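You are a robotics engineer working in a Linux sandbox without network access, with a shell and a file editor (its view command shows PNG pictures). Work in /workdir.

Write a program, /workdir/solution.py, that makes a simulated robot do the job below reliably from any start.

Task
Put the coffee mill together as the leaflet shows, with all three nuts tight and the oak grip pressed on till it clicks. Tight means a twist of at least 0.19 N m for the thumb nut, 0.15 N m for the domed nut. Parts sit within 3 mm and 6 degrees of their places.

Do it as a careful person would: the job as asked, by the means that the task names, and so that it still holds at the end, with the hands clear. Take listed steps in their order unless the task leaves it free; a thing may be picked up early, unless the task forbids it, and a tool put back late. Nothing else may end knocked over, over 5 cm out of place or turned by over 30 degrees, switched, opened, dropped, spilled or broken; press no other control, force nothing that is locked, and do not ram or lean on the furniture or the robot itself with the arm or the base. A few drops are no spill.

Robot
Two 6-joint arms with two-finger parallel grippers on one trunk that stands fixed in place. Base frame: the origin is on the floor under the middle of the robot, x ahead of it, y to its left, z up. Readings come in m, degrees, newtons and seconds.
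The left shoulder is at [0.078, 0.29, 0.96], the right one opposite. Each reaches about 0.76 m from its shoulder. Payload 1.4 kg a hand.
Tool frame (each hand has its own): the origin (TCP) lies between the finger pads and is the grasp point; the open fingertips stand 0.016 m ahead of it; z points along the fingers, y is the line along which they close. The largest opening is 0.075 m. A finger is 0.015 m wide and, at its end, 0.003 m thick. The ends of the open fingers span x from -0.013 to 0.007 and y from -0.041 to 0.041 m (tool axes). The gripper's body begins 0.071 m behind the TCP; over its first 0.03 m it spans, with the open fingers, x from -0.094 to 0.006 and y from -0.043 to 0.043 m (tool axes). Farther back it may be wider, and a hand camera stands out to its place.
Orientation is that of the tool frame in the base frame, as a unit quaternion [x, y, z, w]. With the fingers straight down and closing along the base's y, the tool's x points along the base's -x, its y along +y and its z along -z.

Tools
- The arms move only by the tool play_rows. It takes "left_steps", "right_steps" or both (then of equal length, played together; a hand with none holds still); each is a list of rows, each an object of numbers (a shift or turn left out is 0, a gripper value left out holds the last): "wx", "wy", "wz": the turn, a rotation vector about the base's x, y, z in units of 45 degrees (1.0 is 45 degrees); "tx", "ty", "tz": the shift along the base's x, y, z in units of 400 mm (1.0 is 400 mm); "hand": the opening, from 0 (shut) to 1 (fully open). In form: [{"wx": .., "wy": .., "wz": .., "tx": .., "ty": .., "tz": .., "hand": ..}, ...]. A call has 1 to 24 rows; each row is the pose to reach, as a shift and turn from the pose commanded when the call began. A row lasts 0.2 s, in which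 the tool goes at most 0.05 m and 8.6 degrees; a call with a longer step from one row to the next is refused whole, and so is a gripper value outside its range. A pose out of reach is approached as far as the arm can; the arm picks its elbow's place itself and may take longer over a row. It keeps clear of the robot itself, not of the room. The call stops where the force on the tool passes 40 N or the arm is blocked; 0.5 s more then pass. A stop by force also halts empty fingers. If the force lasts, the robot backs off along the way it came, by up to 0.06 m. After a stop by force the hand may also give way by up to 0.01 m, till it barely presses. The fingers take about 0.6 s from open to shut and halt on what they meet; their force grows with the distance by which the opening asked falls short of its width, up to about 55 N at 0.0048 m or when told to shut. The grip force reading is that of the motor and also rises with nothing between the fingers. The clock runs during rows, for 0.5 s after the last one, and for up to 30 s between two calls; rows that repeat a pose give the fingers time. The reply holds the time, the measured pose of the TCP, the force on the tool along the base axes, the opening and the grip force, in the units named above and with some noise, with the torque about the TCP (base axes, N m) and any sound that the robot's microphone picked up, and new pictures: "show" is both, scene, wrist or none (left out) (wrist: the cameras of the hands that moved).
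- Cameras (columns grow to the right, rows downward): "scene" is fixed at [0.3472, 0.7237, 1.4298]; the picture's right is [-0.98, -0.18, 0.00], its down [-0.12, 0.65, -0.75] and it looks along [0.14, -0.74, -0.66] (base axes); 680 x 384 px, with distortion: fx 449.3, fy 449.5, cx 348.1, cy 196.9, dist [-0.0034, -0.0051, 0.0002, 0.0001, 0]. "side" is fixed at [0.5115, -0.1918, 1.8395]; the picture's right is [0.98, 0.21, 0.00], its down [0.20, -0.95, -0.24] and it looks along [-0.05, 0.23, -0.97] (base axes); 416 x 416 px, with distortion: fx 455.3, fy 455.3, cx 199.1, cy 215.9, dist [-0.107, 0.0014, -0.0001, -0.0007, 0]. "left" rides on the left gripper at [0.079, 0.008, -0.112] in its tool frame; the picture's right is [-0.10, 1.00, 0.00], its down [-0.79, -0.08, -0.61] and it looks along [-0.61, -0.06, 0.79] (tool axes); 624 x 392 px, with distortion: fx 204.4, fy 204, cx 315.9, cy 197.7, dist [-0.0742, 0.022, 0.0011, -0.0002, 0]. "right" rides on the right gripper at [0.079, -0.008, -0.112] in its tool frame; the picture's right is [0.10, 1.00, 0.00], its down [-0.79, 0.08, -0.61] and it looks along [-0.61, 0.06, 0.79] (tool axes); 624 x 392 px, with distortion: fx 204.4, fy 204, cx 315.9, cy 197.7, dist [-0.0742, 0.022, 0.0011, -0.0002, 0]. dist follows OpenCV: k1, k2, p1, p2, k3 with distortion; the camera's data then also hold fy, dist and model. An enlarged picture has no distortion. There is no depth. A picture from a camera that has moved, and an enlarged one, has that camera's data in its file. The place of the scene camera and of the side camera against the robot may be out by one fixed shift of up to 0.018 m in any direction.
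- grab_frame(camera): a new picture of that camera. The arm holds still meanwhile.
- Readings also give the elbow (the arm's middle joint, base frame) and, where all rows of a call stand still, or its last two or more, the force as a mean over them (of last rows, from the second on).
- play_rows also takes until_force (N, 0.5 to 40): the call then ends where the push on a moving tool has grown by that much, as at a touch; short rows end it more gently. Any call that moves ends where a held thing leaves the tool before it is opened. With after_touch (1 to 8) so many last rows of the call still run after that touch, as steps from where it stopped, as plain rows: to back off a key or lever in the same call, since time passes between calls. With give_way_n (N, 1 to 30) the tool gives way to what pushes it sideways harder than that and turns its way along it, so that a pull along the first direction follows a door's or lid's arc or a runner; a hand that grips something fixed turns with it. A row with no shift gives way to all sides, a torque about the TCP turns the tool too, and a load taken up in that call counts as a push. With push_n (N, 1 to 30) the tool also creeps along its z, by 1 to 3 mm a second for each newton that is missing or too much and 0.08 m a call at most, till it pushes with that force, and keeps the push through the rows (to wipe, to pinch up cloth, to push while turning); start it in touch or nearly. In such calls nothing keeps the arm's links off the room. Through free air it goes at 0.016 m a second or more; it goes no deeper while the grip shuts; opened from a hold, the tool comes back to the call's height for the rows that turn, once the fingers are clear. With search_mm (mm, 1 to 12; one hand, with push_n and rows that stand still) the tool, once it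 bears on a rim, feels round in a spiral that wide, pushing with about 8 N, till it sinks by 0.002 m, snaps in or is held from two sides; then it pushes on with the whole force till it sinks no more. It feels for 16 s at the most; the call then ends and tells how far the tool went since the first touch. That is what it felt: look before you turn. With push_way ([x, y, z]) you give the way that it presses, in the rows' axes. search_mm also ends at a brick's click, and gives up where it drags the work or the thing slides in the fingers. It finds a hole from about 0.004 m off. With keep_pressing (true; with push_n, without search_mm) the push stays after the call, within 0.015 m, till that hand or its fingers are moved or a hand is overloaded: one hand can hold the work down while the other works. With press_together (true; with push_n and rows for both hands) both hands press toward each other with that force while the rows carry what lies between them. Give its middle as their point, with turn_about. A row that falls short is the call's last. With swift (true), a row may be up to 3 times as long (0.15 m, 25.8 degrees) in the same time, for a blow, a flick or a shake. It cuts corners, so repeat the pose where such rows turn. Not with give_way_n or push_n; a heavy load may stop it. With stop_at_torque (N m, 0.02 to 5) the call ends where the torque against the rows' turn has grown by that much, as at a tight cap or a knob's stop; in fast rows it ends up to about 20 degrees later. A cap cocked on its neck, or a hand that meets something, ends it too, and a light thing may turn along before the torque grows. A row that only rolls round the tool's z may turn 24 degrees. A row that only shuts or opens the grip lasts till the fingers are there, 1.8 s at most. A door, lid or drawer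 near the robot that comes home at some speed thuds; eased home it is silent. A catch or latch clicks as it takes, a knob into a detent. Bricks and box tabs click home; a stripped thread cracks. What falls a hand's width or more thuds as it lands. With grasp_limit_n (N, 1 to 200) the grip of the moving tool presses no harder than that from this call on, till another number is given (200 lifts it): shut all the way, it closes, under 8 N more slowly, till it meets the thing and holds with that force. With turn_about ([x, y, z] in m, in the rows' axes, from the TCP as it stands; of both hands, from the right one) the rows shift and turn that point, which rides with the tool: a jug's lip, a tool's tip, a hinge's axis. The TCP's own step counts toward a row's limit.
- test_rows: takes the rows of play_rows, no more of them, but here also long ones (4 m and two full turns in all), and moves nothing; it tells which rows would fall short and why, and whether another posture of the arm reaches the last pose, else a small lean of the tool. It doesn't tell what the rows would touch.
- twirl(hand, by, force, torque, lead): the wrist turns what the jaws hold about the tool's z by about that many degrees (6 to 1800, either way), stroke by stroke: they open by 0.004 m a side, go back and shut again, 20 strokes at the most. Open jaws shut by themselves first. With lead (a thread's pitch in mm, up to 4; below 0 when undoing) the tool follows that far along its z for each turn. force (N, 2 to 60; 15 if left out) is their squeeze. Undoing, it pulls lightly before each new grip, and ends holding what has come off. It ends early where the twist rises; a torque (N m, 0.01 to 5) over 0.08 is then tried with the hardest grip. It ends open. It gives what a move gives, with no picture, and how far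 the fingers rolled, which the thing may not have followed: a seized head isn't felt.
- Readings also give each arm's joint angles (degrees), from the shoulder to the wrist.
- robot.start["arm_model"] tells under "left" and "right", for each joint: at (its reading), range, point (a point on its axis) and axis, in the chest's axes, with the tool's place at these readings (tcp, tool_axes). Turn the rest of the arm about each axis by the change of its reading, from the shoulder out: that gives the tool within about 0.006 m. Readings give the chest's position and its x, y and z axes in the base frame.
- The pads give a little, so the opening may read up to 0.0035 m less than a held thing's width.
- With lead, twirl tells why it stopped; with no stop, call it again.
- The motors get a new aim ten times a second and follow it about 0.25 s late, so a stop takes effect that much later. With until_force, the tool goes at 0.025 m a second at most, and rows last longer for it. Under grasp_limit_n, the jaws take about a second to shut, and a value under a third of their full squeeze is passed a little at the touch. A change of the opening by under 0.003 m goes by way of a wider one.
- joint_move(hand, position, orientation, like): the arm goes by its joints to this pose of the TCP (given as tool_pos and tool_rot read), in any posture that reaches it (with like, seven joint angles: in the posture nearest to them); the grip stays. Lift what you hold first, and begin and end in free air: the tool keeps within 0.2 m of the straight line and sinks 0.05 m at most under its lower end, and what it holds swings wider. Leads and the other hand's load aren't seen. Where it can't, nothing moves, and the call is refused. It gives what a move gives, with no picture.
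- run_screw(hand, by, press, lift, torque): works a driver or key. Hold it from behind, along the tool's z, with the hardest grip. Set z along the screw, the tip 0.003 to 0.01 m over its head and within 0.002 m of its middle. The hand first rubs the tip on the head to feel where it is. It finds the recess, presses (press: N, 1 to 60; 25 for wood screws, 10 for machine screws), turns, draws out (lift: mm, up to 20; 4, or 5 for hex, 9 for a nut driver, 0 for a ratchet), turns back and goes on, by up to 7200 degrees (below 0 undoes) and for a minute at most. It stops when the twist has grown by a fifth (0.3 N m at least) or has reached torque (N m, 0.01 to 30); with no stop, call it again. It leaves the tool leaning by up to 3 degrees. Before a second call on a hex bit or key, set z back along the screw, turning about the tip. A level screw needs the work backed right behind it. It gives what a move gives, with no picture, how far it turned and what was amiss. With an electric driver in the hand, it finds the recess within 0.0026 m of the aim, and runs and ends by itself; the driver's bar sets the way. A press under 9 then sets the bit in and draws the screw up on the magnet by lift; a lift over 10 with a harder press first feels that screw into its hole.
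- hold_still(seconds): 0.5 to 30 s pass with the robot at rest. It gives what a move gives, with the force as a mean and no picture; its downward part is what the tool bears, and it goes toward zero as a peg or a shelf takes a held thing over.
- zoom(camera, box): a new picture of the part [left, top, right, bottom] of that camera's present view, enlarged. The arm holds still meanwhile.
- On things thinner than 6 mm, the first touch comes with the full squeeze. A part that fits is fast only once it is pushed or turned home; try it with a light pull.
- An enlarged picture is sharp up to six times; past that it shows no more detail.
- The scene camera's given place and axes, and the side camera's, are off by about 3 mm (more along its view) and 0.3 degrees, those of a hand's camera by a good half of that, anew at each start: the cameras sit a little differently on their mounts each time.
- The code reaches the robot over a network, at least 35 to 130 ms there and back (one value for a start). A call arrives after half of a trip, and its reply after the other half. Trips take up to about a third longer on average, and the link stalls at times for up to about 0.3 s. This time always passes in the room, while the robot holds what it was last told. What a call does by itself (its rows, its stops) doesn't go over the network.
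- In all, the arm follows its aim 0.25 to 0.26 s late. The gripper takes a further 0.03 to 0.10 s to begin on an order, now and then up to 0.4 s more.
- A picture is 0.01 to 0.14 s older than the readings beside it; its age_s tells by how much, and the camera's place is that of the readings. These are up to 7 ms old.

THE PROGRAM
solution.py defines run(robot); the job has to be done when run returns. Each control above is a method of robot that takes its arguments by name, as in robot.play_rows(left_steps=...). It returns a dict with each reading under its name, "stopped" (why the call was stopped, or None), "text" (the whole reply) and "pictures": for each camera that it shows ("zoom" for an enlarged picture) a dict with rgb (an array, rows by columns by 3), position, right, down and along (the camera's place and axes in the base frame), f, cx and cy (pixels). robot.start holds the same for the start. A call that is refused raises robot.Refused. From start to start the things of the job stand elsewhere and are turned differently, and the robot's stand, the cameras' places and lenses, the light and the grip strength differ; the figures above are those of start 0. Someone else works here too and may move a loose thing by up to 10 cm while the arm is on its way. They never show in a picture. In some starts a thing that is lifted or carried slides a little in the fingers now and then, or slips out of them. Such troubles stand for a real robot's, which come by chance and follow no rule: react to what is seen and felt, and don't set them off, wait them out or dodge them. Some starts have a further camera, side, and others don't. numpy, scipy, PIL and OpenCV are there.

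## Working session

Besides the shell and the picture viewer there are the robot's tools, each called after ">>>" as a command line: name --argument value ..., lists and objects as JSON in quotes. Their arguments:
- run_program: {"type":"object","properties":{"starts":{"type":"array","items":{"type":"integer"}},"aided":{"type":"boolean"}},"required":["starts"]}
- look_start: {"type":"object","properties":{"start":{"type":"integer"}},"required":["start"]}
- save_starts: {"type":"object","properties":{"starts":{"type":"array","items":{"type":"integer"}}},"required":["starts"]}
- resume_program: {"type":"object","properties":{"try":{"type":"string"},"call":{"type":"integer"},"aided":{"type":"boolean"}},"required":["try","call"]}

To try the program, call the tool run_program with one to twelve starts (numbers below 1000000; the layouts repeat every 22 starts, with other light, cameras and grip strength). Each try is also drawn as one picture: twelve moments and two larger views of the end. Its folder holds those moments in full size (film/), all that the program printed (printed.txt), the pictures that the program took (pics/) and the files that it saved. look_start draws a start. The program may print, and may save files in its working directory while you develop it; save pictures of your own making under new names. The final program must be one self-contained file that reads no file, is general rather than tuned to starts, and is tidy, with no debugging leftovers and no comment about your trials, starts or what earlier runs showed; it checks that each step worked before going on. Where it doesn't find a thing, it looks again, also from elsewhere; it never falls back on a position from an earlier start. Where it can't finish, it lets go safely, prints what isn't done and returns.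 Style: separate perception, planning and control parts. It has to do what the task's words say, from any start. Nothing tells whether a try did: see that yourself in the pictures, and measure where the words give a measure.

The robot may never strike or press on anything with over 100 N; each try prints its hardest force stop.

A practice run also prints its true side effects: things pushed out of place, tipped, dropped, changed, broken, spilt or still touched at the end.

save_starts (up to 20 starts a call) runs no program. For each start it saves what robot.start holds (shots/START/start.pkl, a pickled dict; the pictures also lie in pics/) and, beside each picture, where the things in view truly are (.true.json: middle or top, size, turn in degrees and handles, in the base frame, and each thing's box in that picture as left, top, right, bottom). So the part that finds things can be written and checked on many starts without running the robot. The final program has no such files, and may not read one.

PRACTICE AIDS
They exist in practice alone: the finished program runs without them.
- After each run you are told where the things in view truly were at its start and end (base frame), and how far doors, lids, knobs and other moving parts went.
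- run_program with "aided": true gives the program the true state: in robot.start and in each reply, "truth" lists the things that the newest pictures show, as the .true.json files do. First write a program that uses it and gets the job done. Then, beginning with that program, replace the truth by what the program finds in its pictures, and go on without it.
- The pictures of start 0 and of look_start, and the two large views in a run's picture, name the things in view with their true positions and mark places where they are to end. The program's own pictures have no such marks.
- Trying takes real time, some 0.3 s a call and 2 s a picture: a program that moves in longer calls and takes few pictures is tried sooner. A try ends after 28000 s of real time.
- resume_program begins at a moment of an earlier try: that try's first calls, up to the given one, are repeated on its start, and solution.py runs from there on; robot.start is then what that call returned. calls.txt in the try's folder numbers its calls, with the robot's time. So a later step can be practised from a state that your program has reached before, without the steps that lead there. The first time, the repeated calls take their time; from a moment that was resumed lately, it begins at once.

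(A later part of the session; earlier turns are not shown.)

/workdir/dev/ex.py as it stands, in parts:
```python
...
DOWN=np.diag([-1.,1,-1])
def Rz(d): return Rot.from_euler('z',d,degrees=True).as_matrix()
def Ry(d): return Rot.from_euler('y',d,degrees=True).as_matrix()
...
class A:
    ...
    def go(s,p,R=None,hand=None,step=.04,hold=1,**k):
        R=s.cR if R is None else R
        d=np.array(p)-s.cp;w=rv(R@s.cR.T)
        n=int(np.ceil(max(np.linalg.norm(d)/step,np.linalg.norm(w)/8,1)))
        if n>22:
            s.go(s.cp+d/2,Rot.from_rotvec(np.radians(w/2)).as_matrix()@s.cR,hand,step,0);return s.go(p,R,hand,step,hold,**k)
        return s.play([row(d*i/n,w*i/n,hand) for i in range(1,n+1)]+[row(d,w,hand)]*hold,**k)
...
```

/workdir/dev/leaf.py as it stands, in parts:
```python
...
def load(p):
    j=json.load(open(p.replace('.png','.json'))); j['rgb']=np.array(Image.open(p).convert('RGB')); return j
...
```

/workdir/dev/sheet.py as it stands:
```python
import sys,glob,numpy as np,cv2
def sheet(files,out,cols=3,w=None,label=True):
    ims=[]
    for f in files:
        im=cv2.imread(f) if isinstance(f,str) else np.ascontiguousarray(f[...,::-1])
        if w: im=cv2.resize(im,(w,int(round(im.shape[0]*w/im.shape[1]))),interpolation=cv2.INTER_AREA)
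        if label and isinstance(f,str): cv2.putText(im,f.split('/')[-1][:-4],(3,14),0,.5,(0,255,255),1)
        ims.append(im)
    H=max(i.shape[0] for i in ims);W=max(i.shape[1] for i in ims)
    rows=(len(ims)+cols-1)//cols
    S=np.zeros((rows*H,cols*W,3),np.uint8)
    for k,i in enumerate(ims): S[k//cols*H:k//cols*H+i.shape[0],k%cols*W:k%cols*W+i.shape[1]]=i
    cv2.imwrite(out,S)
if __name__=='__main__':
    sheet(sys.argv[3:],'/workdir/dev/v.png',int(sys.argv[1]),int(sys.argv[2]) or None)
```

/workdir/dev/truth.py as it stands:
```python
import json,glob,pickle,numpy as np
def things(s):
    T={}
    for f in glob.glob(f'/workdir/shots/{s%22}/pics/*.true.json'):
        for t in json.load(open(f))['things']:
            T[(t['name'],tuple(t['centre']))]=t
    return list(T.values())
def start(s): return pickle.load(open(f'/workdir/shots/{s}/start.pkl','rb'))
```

View /workdir/dev/v.png

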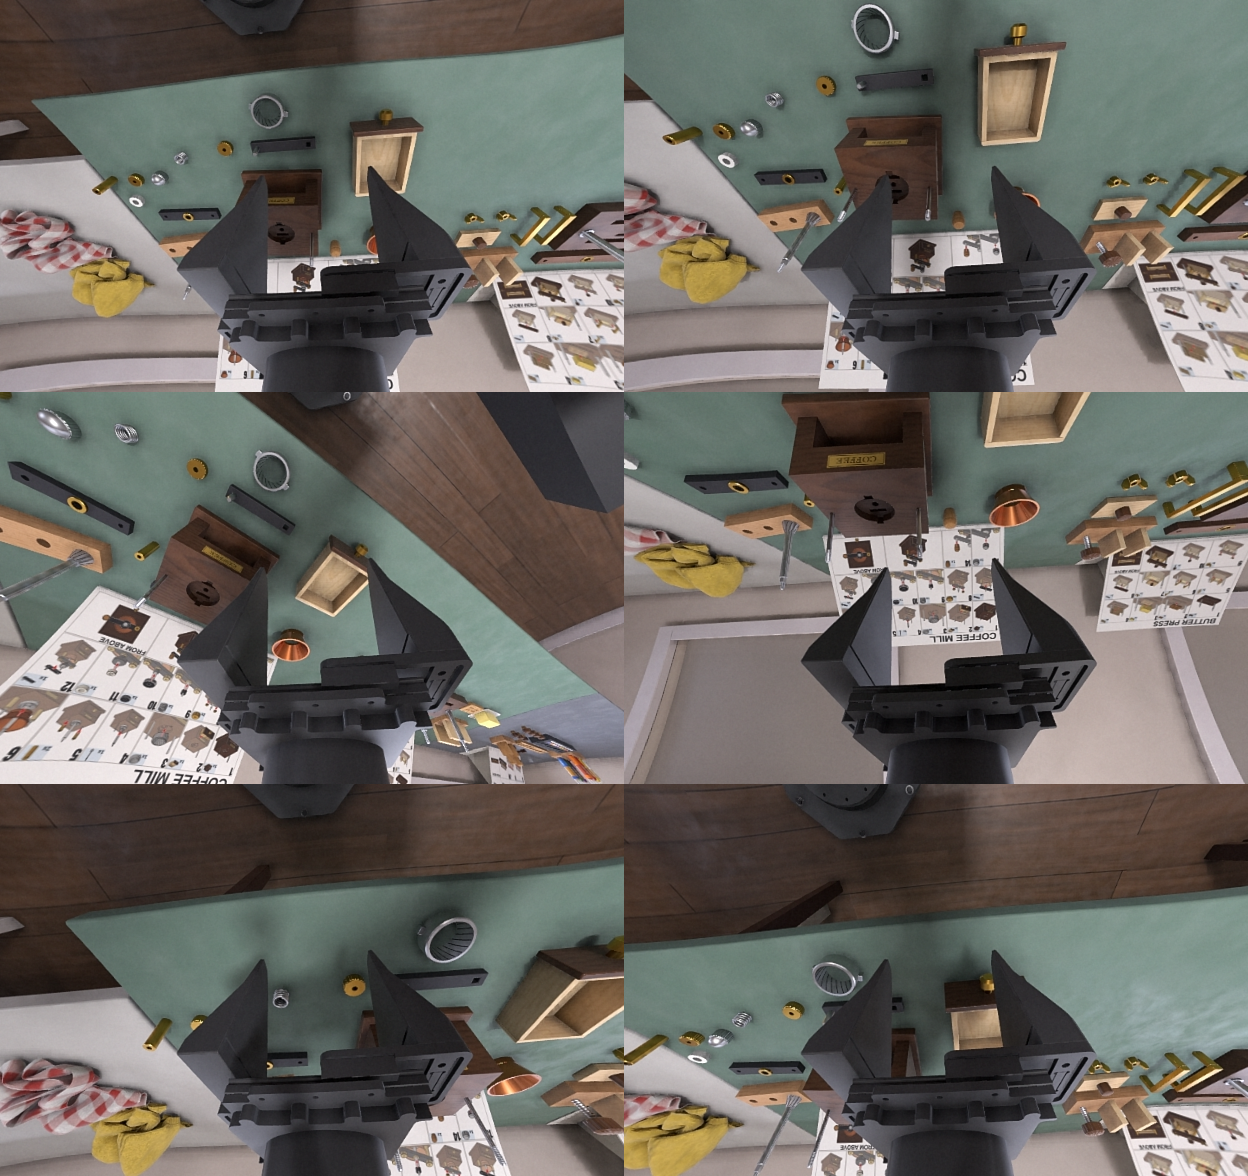

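```bash
cd /workdir; cat > dev/sfm.py <<'EOF'
import sys,pickle,cv2,numpy as np
from scipy.spatial.transform import Rotation as Rot
from scipy.optimize import least_squares
import scipy.sparse as sp, scipy.sparse.linalg as spl
np.set_printoptions(precision=2,suppress=True,linewidth=170)
def K(p): return np.array([[p['f'],0,p['cx']],[0,p.get('fy',p['f']),p['cy']],[0,0,1]])
def camR(p):
    R=np.column_stack([p['right'],p['down'],p['along']]);u,s,vt=np.linalg.svd(R);return u@vt
def sfm(pics):
    sift=cv2.SIFT_create(contrastThreshold=.02)
    mask=np.full((392,624),255,np.uint8)
    cv2.fillPoly(mask,[np.array([[255,165],[275,165],[275,285],[310,285],[312,258],[362,258],[362,158],[382,158],[480,260],[475,300],[438,345],[402,392],[255,392],[210,335],[168,270]])],0)
    F=[]
    for p in pics:
        g=cv2.cvtColor(p['rgb'],cv2.COLOR_RGB2GRAY)
        kp,de=sift.detectAndCompute(g,mask)
        uv=np.array([k.pt for k in kp])-0.25
        n=cv2.undistortPoints(uv[:,None],K(p),np.array(p['dist'],float))[:,0]
        F.append((n,de))
    N=len(pics);bf=cv2.BFMatcher()
    par={}
    def find(a):
        while par.setdefault(a,a)!=a: a=par[a]
        return a
    for i in range(N):
        for j in range(i+1,N):
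            m=[a for a,b in bf.knnMatch(F[i][1],F[j][1],k=2) if a.distance<.7*b.distance]
            if len(m)<15: continue
            a=np.array([x.queryIdx for x in m]);b=np.array([x.trainIdx for x in m])
            E,inl=cv2.findEssentialMat(F[i][0][a],F[j][0][b],np.eye(3),cv2.RANSAC,.999,1/204)
            if inl is None or inl.sum()<12: continue
            for x,y in zip(a[inl[:,0]>0],b[inl[:,0]>0]): par[find((i,x))]=find((j,y))
    tr={}
    for k in list(par): tr.setdefault(find(k),[]).append(k)
    R=np.array([camR(p) for p in pics]);C=np.array([p['position'] for p in pics]);R0=R.copy();C0=C.copy()
    X=[];obs=[]
    for t in tr.values():
        if len(t)<4 or len({i for i,_ in t})<len(t): continue
        A=np.zeros((3,3));b=np.zeros(3)
        if np.ptp(C[[i for i,_ in t]],axis=0).max()<.08: continue
        for i,k in t:
            d=R[i]@np.r_[F[i][0][k],1];d/=np.linalg.norm(d);P=np.eye(3)-np.outer(d,d);A+=P;b+=P@C[i]
        x=np.linalg.solve(A+1e-9*np.eye(3),b)
        z=[(R[i].T@(x-C[i]))[2] for i,_ in t]
        if min(z)<.08 or max(z)>2: continue
        for i,k in t: obs.append((i,len(X),*F[i][0][k]))
        X.append(x)
    X=np.array(X);obs=np.array(obs);ci=obs[:,0].astype(int);pi=obs[:,1].astype(int);uv=obs[:,2:];M=len(obs)
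    for it in range(60):
        d=X[pi]-C[ci];c=np.einsum('nji,nj->ni',R[ci],d);z=np.maximum(c[:,2],.02)
        r=(c[:,:2]/z[:,None]-uv)*204
        Jc=np.zeros((M,2,3));Jc[:,0,0]=Jc[:,1,1]=204/z;Jc[:,:,2]=-204*c[:,:2]/z[:,None]**2
        Jx=np.einsum('nij,nkj->nik',Jc,R[ci]);Jw=np.cross(Jx,d[:,None,:])
        s=max(.4,10*.8**it);w=1/np.sqrt(1+(r**2).sum(1)/s**2)/.3
        J=np.concatenate([Jw,-Jx,Jx],2)*w[:,None,None]
        cols=np.concatenate([ci[:,None]*6+np.arange(6),N*6+pi[:,None]*3+np.arange(3)],1)
        Js=sp.csr_matrix((J.ravel(),(np.repeat(np.arange(2*M),9),np.repeat(cols[:,None],2,1).ravel())),shape=(2*M,6*N+3*len(X)))
        pw=np.r_[np.tile([1/.3**2]*3+[1/.01**2]*3,N),np.zeros(3*len(X))]
        pr=np.r_[np.hstack([Rot.from_matrix(R@R0.transpose(0,2,1)).as_rotvec(),C-C0]).ravel(),np.zeros(3*len(X))]
        H=Js.T@Js+sp.diags(pw+100);g=Js.T@(r*w[:,None]).ravel()+pw*pr
        dx=-spl.spsolve(H.tocsc(),g);dc=dx[:6*N].reshape(N,6)
        R=Rot.from_rotvec(dc[:,:3]).as_matrix()@R;C=C+dc[:,3:];X=X+dx[6*N:].reshape(-1,3)
    e=np.linalg.norm(r,axis=1)
    return R,C,R0,C0,X,np.median(e),np.bincount(ci[e<1],minlength=N)
if __name__=='__main__':
    for run in sys.argv[1:]:
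        o=pickle.load(open(f'runs/{run}/d.pkl','rb'))['out']
        R,C,R0,C0,X,e,n=sfm([x['pic'] for x in o])
        pickle.dump((R,C,R0,C0,X),open(f'runs/{run}/sfm.pkl','wb'))
        print(run,len(X),e)
        for i,x in enumerate(o):
            dR=R[i]@R0[i].T;tcp=C[i]+dR@(x['p']-C0[i])
            print(i,x['q'][[0,1,3,4,5,6]].round(0),n[i],'w',np.degrees(Rot.from_matrix(dR).as_rotvec()),'tool',x['R'].T@np.degrees(Rot.from_matrix(dR).as_rotvec()),'dcam',((C[i]-C0[i])*1e3).round(1),'dtcp',((tcp-x['p'])*1e3).round(1))
EOF
time python3 dev/sfm.py 006_start0 006_start22
```

```text
006_start0 761 0.1724523869478073
0 [17. 16. 91. 72. 90. 17.] 333 w [0.61 0.01 0.03] tool [-0.61  0.01 -0.03] dcam [ 0.6 -0.2  0.9] dtcp [0.6 1.  0.8]
1 [13. 41. 55. 84. 90. 13.] 232 w [ 0.59  0.07 -0.01] tool [-0.59  0.07  0.01] dcam [-1.1 -1.8 -0.4] dtcp [-1.3 -0.7 -0.6]
2 [16. 18. 91. 72. 90. 16.] 310 w [0.67 0.07 0.24] tool [-0.67  0.08 -0.25] dcam [1.2 0.9 0.6] dtcp [1.1 2.6 0.4]
3 [-8. 14. 96. 70. 90. -8.] 258 w [0.36 0.19 0.1 ] tool [-0.36  0.18 -0.1 ] dcam [ 2.7 -2.5  1.5] dtcp [ 2.4 -1.7  1.2]
4 [16. 17. 92. 72. 90. 16.] 311 w [ 0.6  -0.06  0.21] tool [-0.6  -0.05 -0.2 ] dcam [1.2 0.8 0.5] dtcp [1.3 2.2 0.5]
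5 [37. 33. 67. 79. 90. 37.] 167 w [ 0.75 -0.2   0.19] tool [-0.76 -0.2  -0.19] dcam [-0.1  3.7 -1.3] dtcp [ 0.4  5.4 -1.1]
6 [17. 18. 91. 72. 90. 17.] 313 w [0.65 0.04 0.12] tool [-0.65  0.04 -0.13] dcam [0.8 0.4 0.5] dtcp [0.7 1.8 0.4]
7 [17. 18. 74. 88. 90. 17.] 290 w [ 0.58 -0.04  0.26] tool [-0.58 -0.04 -0.26] dcam [ 2.1  0.8 -0.9] dtcp [ 2.2  2.3 -0.9]
8 [17. 18. 91. 72. 90. 17.] 308 w [0.63 0.04 0.25] tool [-0.63  0.04 -0.26] dcam [1.2 0.6 0.5] dtcp [1.2 2.2 0.4]
9 [13. 14. 96. 71. 90. 52.] 77 w [ 0.63 -0.08 -0.07] tool [-0.44 -0.47  0.07] dcam [-0.1  1.4 -1.3] dtcp [ 0.1  2.6 -0.7]
10 [ 11.   8. 103.  69.  90.  90.] 40 w [ 0.5   0.19 -0.13] tool [-0.28 -0.46  0.12] dcam [-0.9  3.2  0.3] dtcp [-1.1  4.1  0.9]
11 [16. 16. 93. 71. 90. 17.] 333 w [ 0.62 -0.01  0.33] tool [-0.62 -0.02 -0.33] dcam [1.2 0.9 0.9] dtcp [1.2 2.6 0.8]
12 [ 21.  17.  92.  71.  90. -18.] 88 w [ 0.61 -0.05  0.24] tool [-0.5   0.34 -0.24] dcam [ 0.7 -0.5  0.7] dtcp [1.1 0.9 0.1]
13 [ 26.  14.  97.  70.  90. -54.] 33 w [ 0.53 -0.06  0.24] tool [-0.15  0.51 -0.25] dcam [-1.  -0.9  0.5] dtcp [-0.6  0.2 -0.2]
14 [17. 17. 92. 71. 90. 16.] 306 w [ 0.62  0.01 -0.05] tool [-0.62  0.01  0.06] dcam [ 0.6 -0.3  0.4] dtcp [0.6 0.9 0.3]
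15 [ 17.  10. 100.  51.  96.  16.] 218 w [0.28 0.23 0.32] tool [-0.37  0.23 -0.21] dcam [-0.2  1.1  1.7] dtcp [-0.5  2.1  1.2]
16 [ 17.   5. 112.  24. 101.  14.] 155 w [-0.02  0.31  0.28] tool [-0.16  0.31 -0.23] dcam [-2.2  0.9  2.4] dtcp [-2.4  1.5  1.7]
17 [14. 24. 84. 33. 99. 11.] 153 w [-0.04  0.17  0.07] tool [-0.02  0.17 -0.08] dcam [-5.1 -1.9 -0.8] dtcp [-5.2 -1.8 -1.2]
18 [12. 51. 35. 64. 96. 10.] 171 w [0.11 0.37 0.08] tool [-0.14  0.37 -0.02] dcam [-4.9 -3.1 -1.2] dtcp [-5.3 -2.8 -2. ]
19 [28. 52. 34. 64. 94.  7.] 150 w [0.29 0.22 0.29] tool [-0.33  0.3  -0.15] dcam [-5.2  1.  -0.3] dtcp [-5.1  1.9 -1. ]
20 [38. 57. 20. 87. 94. 17.] 143 w [ 0.61 -0.04  0.23] tool [-0.63  0.18 -0.06] dcam [-3.   3.4 -2.8] dtcp [-2.8  4.7 -3.2]
21 [44. 46. 59. 76. 90. 44.] 127 w [ 0.98 -0.39  0.19] tool [-0.98 -0.39 -0.2 ] dcam [-1.8  5.8 -1.6] dtcp [-1.   8.  -1.1]
22 [44. 44. 81. 55. 90. 44.] 75 w [ 1.01 -0.34  0.16] tool [-1.01 -0.34 -0.16] dcam [-2.1  6.4  1.1] dtcp [-1.5  8.6  1.5]
23 [42. 38. 92. 51. 90. 82.] 22 w [ 2.13 -0.25  4.34] tool [-1.49 -1.5  -4.36] dcam [ 11.9 -29.2  -3.5] dtcp [  8.5 -20.2  -1.4]
24 [43. 38. 72. 70. 90. 44.] 116 w [ 0.91 -0.28  0.33] tool [-0.91 -0.28 -0.33] dcam [-0.7  6.  -0.9] dtcp [-0.1  8.2 -0.6]
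25 [ 18.  16. 106.  59.  90.  18.] 199 w [0.74 0.   0.11] tool [-0.74  0.   -0.12] dcam [0.7 0.6 1.9] dtcp [0.7 2.2 1.9]
26 [ 10.  14. 125.  41.  91.  10.] 104 w [ 0.62 -0.01 -0.  ] tool [-0.62 -0.01  0.  ] dcam [0.8 0.3 4.2] dtcp [0.8 1.6 4.1]
27 [ 16.  14. 126.  41.  90. -24.] 37 w [ 0.31 -0.99  0.09] tool [-0.87 -0.56 -0.1 ] dcam [ 1.5  1.3 -4.3] dtcp [ 3.5  2.  -3.6]
28 [16. 17. 92. 71. 90. 16.] 328 w [ 0.61 -0.1   0.23] tool [-0.61 -0.1  -0.23] dcam [1.3 0.8 0.7] dtcp [1.5 2.4 0.7]
006_start22 818 0.20433743670248983
0 [16. 16. 92. 72. 90. 16.] 329 w [-0.03 -0.51  0.95] tool [ 0.04 -0.51 -0.95] dcam [0.1 0.7 0.2] dtcp [1.2 1.9 0.9]
1 [13. 41. 55. 83. 90. 13.] 265 w [-0.05 -0.43  0.81] tool [ 0.05 -0.44 -0.81] dcam [ 0.6 -0.7 -0.2] dtcp [1.5 0.4 0.4]
2 [17. 18. 91. 72. 90. 16.] 325 w [ 0.02 -0.47  1.  ] tool [-0.01 -0.48 -1.  ] dcam [ 0.4  0.9 -0.2] dtcp [1.5 2.3 0.4]
3 [-9. 15. 95. 71. 90. -8.] 257 w [-0.24 -0.35  0.8 ] tool [ 0.25 -0.35 -0.8 ] dcam [ 0.1  0.1 -1.4] dtcp [ 0.9  0.7 -0.9]
4 [17. 16. 92. 71. 90. 16.] 324 w [-0.06 -0.59  0.92] tool [ 0.05 -0.6  -0.92] dcam [ 0.3  0.5 -0.1] dtcp [1.6 1.7 0.7]
5 [37. 33. 68. 78. 90. 36.] 168 w [ 0.15 -0.69  0.9 ] tool [-0.15 -0.69 -0.89] dcam [0.1 0.  0.2] dtcp [1.6 1.6 1.2]
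6 [17. 17. 92. 72. 90. 17.] 322 w [ 0.06 -0.47  0.87] tool [-0.05 -0.46 -0.87] dcam [0.1 0.2 0.1] dtcp [1.1 1.5 0.8]
7 [17. 18. 74. 88. 90. 17.] 301 w [ 0.   -0.6   0.95] tool [-0.01 -0.6  -0.95] dcam [0.2 0.9 0. ] dtcp [1.5 2.3 0.9]
8 [17. 18. 91. 72. 90. 17.] 336 w [ 0.05 -0.48  0.87] tool [-0.05 -0.48 -0.87] dcam [0.3 0.1 0.3] dtcp [1.3 1.4 1. ]
9 [13. 14. 96. 71. 90. 52.] 82 w [ 0.16 -0.47  0.67] tool [ 0.18 -0.46 -0.67] dcam [ 0.1 -0.5  0.3] dtcp [0.5 0.6 1. ]
10 [ 11.   8. 103.  69.  90.  90.] 52 w [ 0.41 -0.26  0.76] tool [ 0.18 -0.44 -0.76] dcam [ 1.3 -2.2  1.4] dtcp [ 0.8 -1.1  2.1]
11 [16. 17. 92. 71. 90. 17.] 328 w [ 0.04 -0.59  1.05] tool [-0.04 -0.59 -1.05] dcam [ 0.1  0.9 -0.2] dtcp [1.4 2.5 0.6]
12 [ 21.  17.  92.  71.  90. -18.] 85 w [ 0.15 -0.52  1.09] tool [-0.45 -0.3  -1.09] dcam [-0.1  0.5 -0. ] dtcp [1.9 1.9 0.3]
13 [ 26.  14.  96.  70.  90. -54.] 37 w [ 0.02 -0.53  1.08] tool [-0.52 -0.09 -1.08] dcam [-0.2  2.   0.3] dtcp [2.3 2.2 0.3]
14 [17. 17. 92. 71. 90. 16.] 325 w [ 0.07 -0.5   0.7 ] tool [-0.07 -0.5  -0.7 ] dcam [-0.2 -0.1  0.1] dtcp [0.9 1.  0.7]
15 [ 17.  10. 100.  51.  96.  16.] 244 w [-0.28 -0.33  0.98] tool [-0.06 -0.33 -1.02] dcam [-0.1  0.1  0. ] dtcp [0.4 1.6 0.7]
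16 [ 17.   5. 112.  24. 100.  14.] 173 w [-0.67 -0.23  0.94] tool [-0.07 -0.23 -1.15] dcam [-0.3  0.3  0.4] dtcp [-0.1  2.1  1. ]
17 [14. 24. 83. 33. 99. 11.] 222 w [-0.67 -0.31  0.77] tool [ 0.02 -0.31 -1.02] dcam [-1.5 -1.5 -0.9] dtcp [-1.2 -0.1 -0.1]
18 [12. 51. 35. 64. 96. 10.] 218 w [-0.49 -0.17  0.82] tool [ 0.01 -0.17 -0.95] dcam [-0.  -1.8 -0.3] dtcp [ 0.2 -0.5  0.2]
19 [28. 52. 33. 64. 94.  7.] 196 w [-0.45 -0.62  0.94] tool [-0.29 -0.74 -0.92] dcam [-0.9 -0.3  1.9] dtcp [0.5 1.2 3.5]
20 [38. 58. 22. 87. 95. 17.] 148 w [ 0.11 -0.46  0.88] tool [-0.49 -0.39 -0.78] dcam [ 0.1  0.1 -0.9] dtcp [ 1.4  1.7 -0.2]
21 [44. 47. 58. 76. 90. 44.] 125 w [ 0.51 -0.76  0.95] tool [-0.5  -0.75 -0.97] dcam [ 0.6  0.3 -0.7] dtcp [2.1 2.6 0.3]
22 [44. 44. 82. 55. 90. 44.] 61 w [ 0.53 -0.75  0.93] tool [-0.53 -0.75 -0.94] dcam [ 0.5 -0.5 -0.3] dtcp [2.  1.9 0.7]
23 [42. 38. 92. 50. 90. 81.] 24 w [ 0.57 -0.91  0.56] tool [ 0.14 -1.05 -0.57] dcam [-1.4  0.  -1.4] dtcp [-0.1  1.8  0.1]
24 [44. 38. 72. 70. 90. 44.] 121 w [ 0.37 -0.82  1.02] tool [-0.36 -0.82 -1.02] dcam [ 0.6  0.4 -0.4] dtcp [2.3 2.6 0.7]
25 [ 18.  16. 105.  60.  91.  18.] 238 w [ 0.22 -0.55  0.85] tool [-0.21 -0.54 -0.86] dcam [-0.1 -0.  -0. ] dtcp [1.  1.6 0.7]
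26 [ 11.  14. 125.  41.  91.  11.] 111 w [ 0.07 -0.64  0.71] tool [-0.07 -0.63 -0.72] dcam [0.5 0.  0.1] dtcp [1.8 1.2 1. ]
27 [ 16.  14. 126.  41.  90. -24.] 40 w [ 0.15 -0.43  1.22] tool [-0.39 -0.23 -1.23] dcam [-1.1 -1.5  1.8] dtcp [0.9 0.1 2.1]
28 [16. 17. 92. 71. 90. 16.] 333 w [ 0.06 -0.54  1.03] tool [-0.07 -0.54 -1.03] dcam [ 0.3  0.9 -0. ] dtcp [1.4 2.5 0.7]
real	0m41.216s
user	0m42.103s
sys	0m1.758s
```

```bash
cd /workdir; cat > dev/abs.py <<'EOF'
import sys; sys.path.insert(0,'dev')
from truth import *; from sfm import *
for s in range(22):
    st=start(s);line=f'{s:2d}'
    for cam in('left','right','scene','side'):
        p=st['pictures'][cam];T=json.load(open(f'shots/{s}/pics/000_{cam}.true.json'))['things']
        T=[t for t in T if max(t['size'])<.06 and t['box'][0]>0 and t['box'][1]>0 and t['box'][2]<p['rgb'].shape[1]-1 and t['box'][3]<p['rgb'].shape[0]-1]
        if len(T)<5: line+=f' | {cam} -'+' '*22;continue
        X=np.array([t['centre'] for t in T]);uv=np.array([[(t['box'][0]+t['box'][2])/2,(t['box'][1]+t['box'][3])/2] for t in T])
        R0=camR(p)
        def res(x):
            R=Rot.from_rotvec(np.radians(x[:3])).as_matrix()@R0;c=(X-p['position']-x[3:]/1e3)@R
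            q=cv2.projectPoints(c,np.zeros(3),np.zeros(3),K(p),np.array(p['dist'],float))[0][:,0]
            return np.r_[((q-uv)/.6).ravel(),x[:3]/5,x[3:]/(5 if cam in('left','right') else 12)]
        o=least_squares(res,np.zeros(6),loss='soft_l1')
        line+=f' | {cam} '+' '.join('%5.1f'%v for v in o.x[:3])+' ;'+' '.join('%3.0f'%v for v in o.x[3:])
    print(line)
EOF
python3 dev/abs.py; python3 - <<'EOF'
import pickle,numpy as np
for r in('006_start0','006_start22'):
    R,C,R0,C0,X=pickle.load(open(f'/workdir/runs/{r}/sfm.pkl','rb'))
    m=np.abs(X[:,2])<.08;P=X[m]
    for k in range(5):
        a=np.linalg.lstsq(np.c_[P[:,:2],np.ones(len(P))],P[:,2],rcond=None)[0];e=np.c_[P[:,:2],np.ones(len(P))]@a-P[:,2];P=P[abs(e)<2*e.std()]
    print(len(P),np.degrees(a[:2]),a[2],np.histogram(X[:,2],np.arange(.70,.80,.005))[0])
EOF
```

```text
8 [-3.18375439 -0.7785874 ] 0.018965727710854967 [ 0  0  0  0  1  1  5  3  5 23 32 56 37 47 33 31 18 39 27 23]
2 [0.16961552 0.95006224] 0.029932758564383374 [ 0  0  0  1  0  0  9 13 18 30 40 61 35 41 36 27 27 33 29 13]Traceback (most recent call last):
  File "/workdir/dev/abs.py", line 7, in <module>
    T=[t for t in T if max(t['size'])<.06 and t['box'][0]>0 and t['box'][1]>0 and t['box'][2]<p['rgb'].shape[1]-1 and t['box'][3]<p['rgb'].shape[0]-1]
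                                              ~^^^^^^^
KeyError: 'box'
```

```bash
cd /workdir; sed -i "s/if max(t\['size'\])<.06 and/if 'box' in t and max(t['size'])<.06 and/" dev/abs.py; python3 dev/abs.py
```

```text
 0 | left   0.8  -0.7   0.9 ; -1  -4  -0 | right   2.4  -2.0  -0.2 ; -3  -2  -2 | scene   0.1   0.1  -0.1 ;  6  -1   1 | side   0.2   0.1   0.1 ;  6  -1 -10
 1 | left   1.8   0.9  -3.0 ;  4   6  -2 | right   0.0   0.6   4.6 ; -0  -8   6 | scene  -0.2   0.1  -0.1 ; -4   1  -6 | side   0.3   0.2  -0.2 ;  1  -3  -8
 2 | left   2.5   1.0   1.3 ;  0  -1   3 | right  -1.8   0.8  -0.6 ;  3   1   0 | scene   0.3  -0.2  -0.0 ;  2  -1  -5 | side   0.2   0.0   0.2 ;  0  -2  -8
 3 | left   2.0  -0.1  -0.2 ;  1  -3   2 | right   1.2   1.4   0.1 ;  4   1   2 | scene  -0.6   0.2  -0.0 ;  1  13  -5 | side   0.4   0.2   0.2 ;  2  -4  -5
 4 | left  -0.2   0.6   1.6 ;  1   1  -1 | right  -3.6   4.3   2.9 ; 10  -7   2 | scene   0.0  -0.2   0.4 ;  1   4 -10 | side  -0.2   0.2  -0.2 ; -0   6 -13
 5 | left  -2.2   4.8   2.2 ; 11   1  -2 | right  -0.1  -1.4  -2.8 ; -4   6  -1 | scene  -0.0  -0.1  -0.3 ;  1  -3  -4 | side  -0.1  -0.2  -0.3 ; -3   2  -5
 6 | left  -0.0   1.1   2.0 ; -0  -2   1 | right   1.3   2.0   0.2 ;  2  -4   1 | scene  -0.2  -0.4  -0.3 ; -5   5  -8 | side   0.2   0.0   0.1 ; -5  -3 -20
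 7 | left -                       | right  -0.4  -1.1  -2.1 ; -2   5  -2 | scene   0.0   0.0   0.1 ;  5  -2  -8 | side  -0.2  -0.3  -0.2 ; -1  -1  -4
 8 | left   2.1   1.4   1.3 ;  1   0  -3 | right   0.9   1.9  -0.6 ; -1   2  -2 | scene  -0.1  -0.1   0.1 ; -3  -1  -6 | side  -0.3   0.0  -0.1 ;  1   2  -7
 9 | left   0.4  -0.2  -2.8 ; -3   4   1 | right   0.2   0.9   5.7 ;  5  -4  -0 | scene   0.2  -0.4  -0.1 ; -7   2 -10 | side  -0.2   0.2  -0.2 ; -2   1 -10
10 | left  -0.1   0.8  -1.2 ;  3   1   2 | right   1.4  -2.7  -0.0 ; -9   3  -3 | scene  -0.3   0.4   0.2 ;  6  -3 -10 | side  -0.4  -0.2   0.3 ; -5   2 -12
11 | left  -2.3  -0.3   0.9 ;  0  -1   0 | right  -2.8  -0.7  -1.3 ;  1   4  -0 | scene   0.5   0.4  -0.0 ; -3  -9 -12 | side  -0.2   0.2   0.1 ;  1   1  -5
12 | left   0.1  -2.2   1.2 ; -3  -2  -6 | right   1.6  -3.2  -0.7 ; -5   5 -12 | scene   0.3  -0.3  -0.1 ;  0  -0  -1 | side  -0.0   0.3   0.3 ;  6   3  -9
13 | left  -0.1  -0.1   1.2 ; -1   3   0 | right -                       | scene   0.1  -0.1   0.1 ;  0   4 -13 | side   0.0   0.1   0.2 ;  4   3 -11
14 | left   1.1  -0.2  -0.7 ;  0  -5   2 | right   1.5   1.1  -2.5 ;  5   5  -2 | scene   0.3   0.1   0.1 ;  4  -5  -6 | side  -0.2   0.2   0.0 ;  2  -1  -8
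15 | left   0.9  -0.5  -2.6 ; -2   6   1 | right  -1.3   3.2   3.1 ;  4  -9   4 | scene   0.0  -0.7   0.2 ; -0   6 -15 | side  -0.1  -0.1   0.2 ; -1   4  -5
16 | left  -0.5   2.3  -0.4 ;  2  -4   4 | right  -3.3   2.6   3.1 ;  7  -7   5 | scene  -0.3  -0.0   0.2 ;  0   4 -10 | side  -0.4  -0.0  -0.0 ;  2   1  -3
17 | left   2.0  -2.0  -3.2 ; -6   1  -3 | right  -1.2   0.0   4.1 ;  4  -0  -0 | scene  -0.2   0.1   0.2 ; -1  10  -7 | side   0.3  -0.2   0.1 ;  1   1 -10
18 | left  -1.5   2.5   1.0 ; -0  -7  -0 | right  -0.3   0.1   1.0 ; -2  -2   2 | scene   0.4   0.0  -0.2 ; -2  -5  -5 | side   0.1  -0.0  -0.1 ; -0  -2 -11
19 | left  -1.5  -0.8   3.0 ;  1  -2   3 | right  -2.6  -0.1   0.8 ; -1  14   4 | scene  -0.2   0.6   0.5 ;  7  -3  -4 | side  -0.1   0.1  -0.1 ; -1  -1  -3
20 | left  -1.7  -2.7  -1.5 ; -7  -1  -5 | right  -2.3  -0.9  -2.6 ; -2   1  -3 | scene  -0.1   0.3  -0.4 ; -1   6 -15 | side   0.0   0.3   0.2 ;  1   1  -4
21 | left  -0.4   1.2   0.5 ;  2  -1   0 | right   2.3   2.9  -4.5 ;  4   8   4 | scene  -0.1   0.1   0.1 ;  3  -2  -7 | side   0.2   0.3  -0.3 ;  0   0  -3
```

```bash
cd /workdir; cat >> dev/ex.py <<'EOF'
import cv2
def camR(p):
    R=np.column_stack([p['right'],p['down'],p['along']]);u,s,vt=np.linalg.svd(R);return u@vt
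def KK(p): return np.array([[p['f'],0,p['cx']],[0,p.get('fy',p['f']),p['cy']],[0,0,1]])
def proj(p,X):
    c=(np.atleast_2d(X)-p['position'])@camR(p)
    return cv2.projectPoints(c,np.zeros(3),np.zeros(3),KK(p),np.array(p.get('dist',np.zeros(5)),float))[0][:,0]
def zoom_at(robot,cam,p,X,k):
    u,v=proj(p,X)[0];H,W=p['rgb'].shape[:2];w,h=W/k,H/k
    u=np.clip(u-w/2,0,W-w);v=np.clip(v-h/2,0,H-h)
    return robot.zoom(camera=cam,box=[int(u),int(v),int(u+w),int(v+h)])['pictures']['zoom']
EOF
cat > solution.py <<'EOF'
import sys; sys.path.insert(0,'/workdir/dev')
from ex import *
def run(robot):
    L=A(robot,'left'); out=[]
    def look(A_,p,yaw,pit,targets):
        r=A_.go(p,Rz(yaw)@Ry(-pit)@DOWN,show='wrist');pic=r['pictures'][A_.side];out.append(('full',pic,A_.log[-1]))
        for n,X,k in targets: out.append((n,zoom_at(robot,A_.side,pic,X,k),A_.log[-1]))
    look(L,[.44,.122,.93],0,0,[('boxtop',[.532,.122,.82],3),('front',[.46,.125,.78],2),('crank',[.406,.14,.75],3),('ring',[.348,.128,.75],3)])
    look(L,[.46,.122,.93],0,30,[('stud',[.532,.07,.885],6),('stud',[.532,.175,.885],6),('front',[.46,.125,.78],2),('studs',[.532,.122,.86],2)])
    look(L,[.60,.122,.95],0,30,[('pocket',[.532,.122,.82],4),('pocket2',[.532,.122,.82],2),('grip',[.678,.219,.76],6),('wheel',[.656,.038,.75],6),('spacer',[.565,.007,.76],6)])
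    look(L,[.60,.33,.86],0,25,[('hopper',[.642,.331,.76],3),('grip',[.678,.219,.76],6)])
    look(L,[.48,.30,.88],0,0,[('drawer',[.43,.301,.76],1.5)])
    look(L,[.36,.30,.83],0,0,[('drawer',[.40,.301,.76],2)])
    look(L,[.36,.30,.92],0,0,[])
    look(L,[.37,.128,.81],0,0,[('ring',[.348,.128,.75],3),('crank',[.406,.14,.75],2),('nut',[.403,.04,.746],5)])
    L.go([.3,.2,1.0],DOWN);L.go([.3,.35,1.0],DOWN)
    R=A(robot,'right')
    look(R,[.40,-.16,.90],0,0,[])
    look(R,[.42,-.13,.81],0,0,[('spring',[.411,-.045,.748],5),('dome',[.448,-.108,.751],5),('nut',[.448,-.16,.746],5),('spacer',[.445,-.212,.76],4),('collar',[.5,-.194,.745],5)])
    look(R,[.50,-.13,.85],0,10,[('bridge',[.546,-.095,.748],2.5)])
    look(R,[.59,-.10,.92],0,30,[('sp_top',[.637,-.083,.875],5),('sp_bot',[.637,-.083,.78],4),('sp',[.637,-.083,.82],1.5),('bridge',[.546,-.095,.748],2.5)])
    pickle.dump(out,open('d.pkl','wb'))
EOF
```

```text
(no output)
```

>>> run_program --starts '[0]' --aided true

```text
start 0: the program ran to its end; ended at 25 s after 44 calls; force stops 0; side effects: none; picture: runs/007_start0/film.png
truly, at the start (base frame, m): mill box middle [0.532, 0.122, 0.816], turned -94.0 degrees; grounds drawer middle [0.43, 0.301, 0.763], turned -89.0 degrees; ring burr middle [0.348, 0.128, 0.75], turned 162.0 degrees; burr spindle middle [0.637, -0.083, 0.82], turned -84.0 degrees; copper hopper middle [0.642, 0.331, 0.76], turned -80.0 degrees; iron bridge middle [0.546, -0.095, 0.748], turned -93.0 degrees; coil spring middle [0.411, -0.045, 0.748], turned 158.0 degrees; grind wheel middle [0.656, 0.038, 0.746], turned 3.0 degrees; nylon collar middle [0.5, -0.194, 0.745], turned -66.0 degrees; iron crank middle [0.406, 0.14, 0.757], turned -91.0 degrees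; long brass spacer middle [0.565, 0.007, 0.761], turned -93.0 degrees; long brass spacer middle [0.445, -0.212, 0.761], turned -110.0 degrees; domed nut middle [0.448, -0.108, 0.751], turned 55.0 degrees; oak grip middle [0.678, 0.219, 0.758], turned 115.0 degrees; thumb nut middle [0.403, 0.04, 0.746], turned -15.0 degrees; thumb nut middle [0.448, -0.16, 0.746], turned 114.0 degrees
truly, at the end (base frame, m): mill box middle [0.532, 0.122, 0.816], turned -94.0 degrees; grounds drawer middle [0.43, 0.301, 0.763], turned -89.0 degrees; ring burr middle [0.348, 0.128, 0.75], turned 162.0 degrees; burr spindle middle [0.637, -0.083, 0.82], turned -84.0 degrees; copper hopper middle [0.642, 0.331, 0.76], turned -80.0 degrees; iron bridge middle [0.546, -0.095, 0.748], turned -93.0 degrees; coil spring middle [0.411, -0.045, 0.748], turned 158.0 degrees; grind wheel middle [0.656, 0.038, 0.746], turned 3.0 degrees; nylon collar middle [0.5, -0.194, 0.745], turned -66.0 degrees; iron crank middle [0.406, 0.14, 0.757], turned -91.0 degrees; long brass spacer middle [0.565, 0.007, 0.761], turned -93.0 degrees; long brass spacer middle [0.445, -0.212, 0.761], turned -110.0 degrees; domed nut middle [0.448, -0.108, 0.751], turned 55.0 degrees; oak grip middle [0.678, 0.219, 0.758], turned 115.0 degrees; thumb nut middle [0.403, 0.04, 0.746], turned -15.0 degrees; thumb nut middle [0.448, -0.16, 0.746], turned 114.0 degrees
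```

```bash
cd /workdir; python3 - <<'EOF'
import sys,pickle,glob; sys.path.insert(0,'dev')
from sheet import sheet
d=sorted(glob.glob('runs/*'))[-1]
o=pickle.load(open(d+'/d.pkl','rb'))
z=[(i,x) for i,x in enumerate(o) if x[0]!='full'];print(d,[(i,x[0]) for i,x in z])
sheet([x[1]['rgb'] for i,x in z[:15]],'dev/v.png',3)
sheet([x[1]['rgb'] for i,x in z[15:]],'dev/v2.png',3)
EOF
```

```text
runs/007_start0 [(1, 'boxtop'), (2, 'front'), (3, 'crank'), (4, 'ring'), (6, 'stud'), (7, 'stud'), (8, 'front'), (9, 'studs'), (11, 'pocket'), (12, 'pocket2'), (13, 'grip'), (14, 'wheel'), (15, 'spacer'), (17, 'hopper'), (18, 'grip'), (20, 'drawer'), (22, 'drawer'), (25, 'ring'), (26, 'crank'), (27, 'nut'), (30, 'spring'), (31, 'dome'), (32, 'nut'), (33, 'spacer'), (34, 'collar'), (36, 'bridge'), (38, 'sp_top'), (39, 'sp_bot'), (40, 'sp'), (41, 'bridge')]
```

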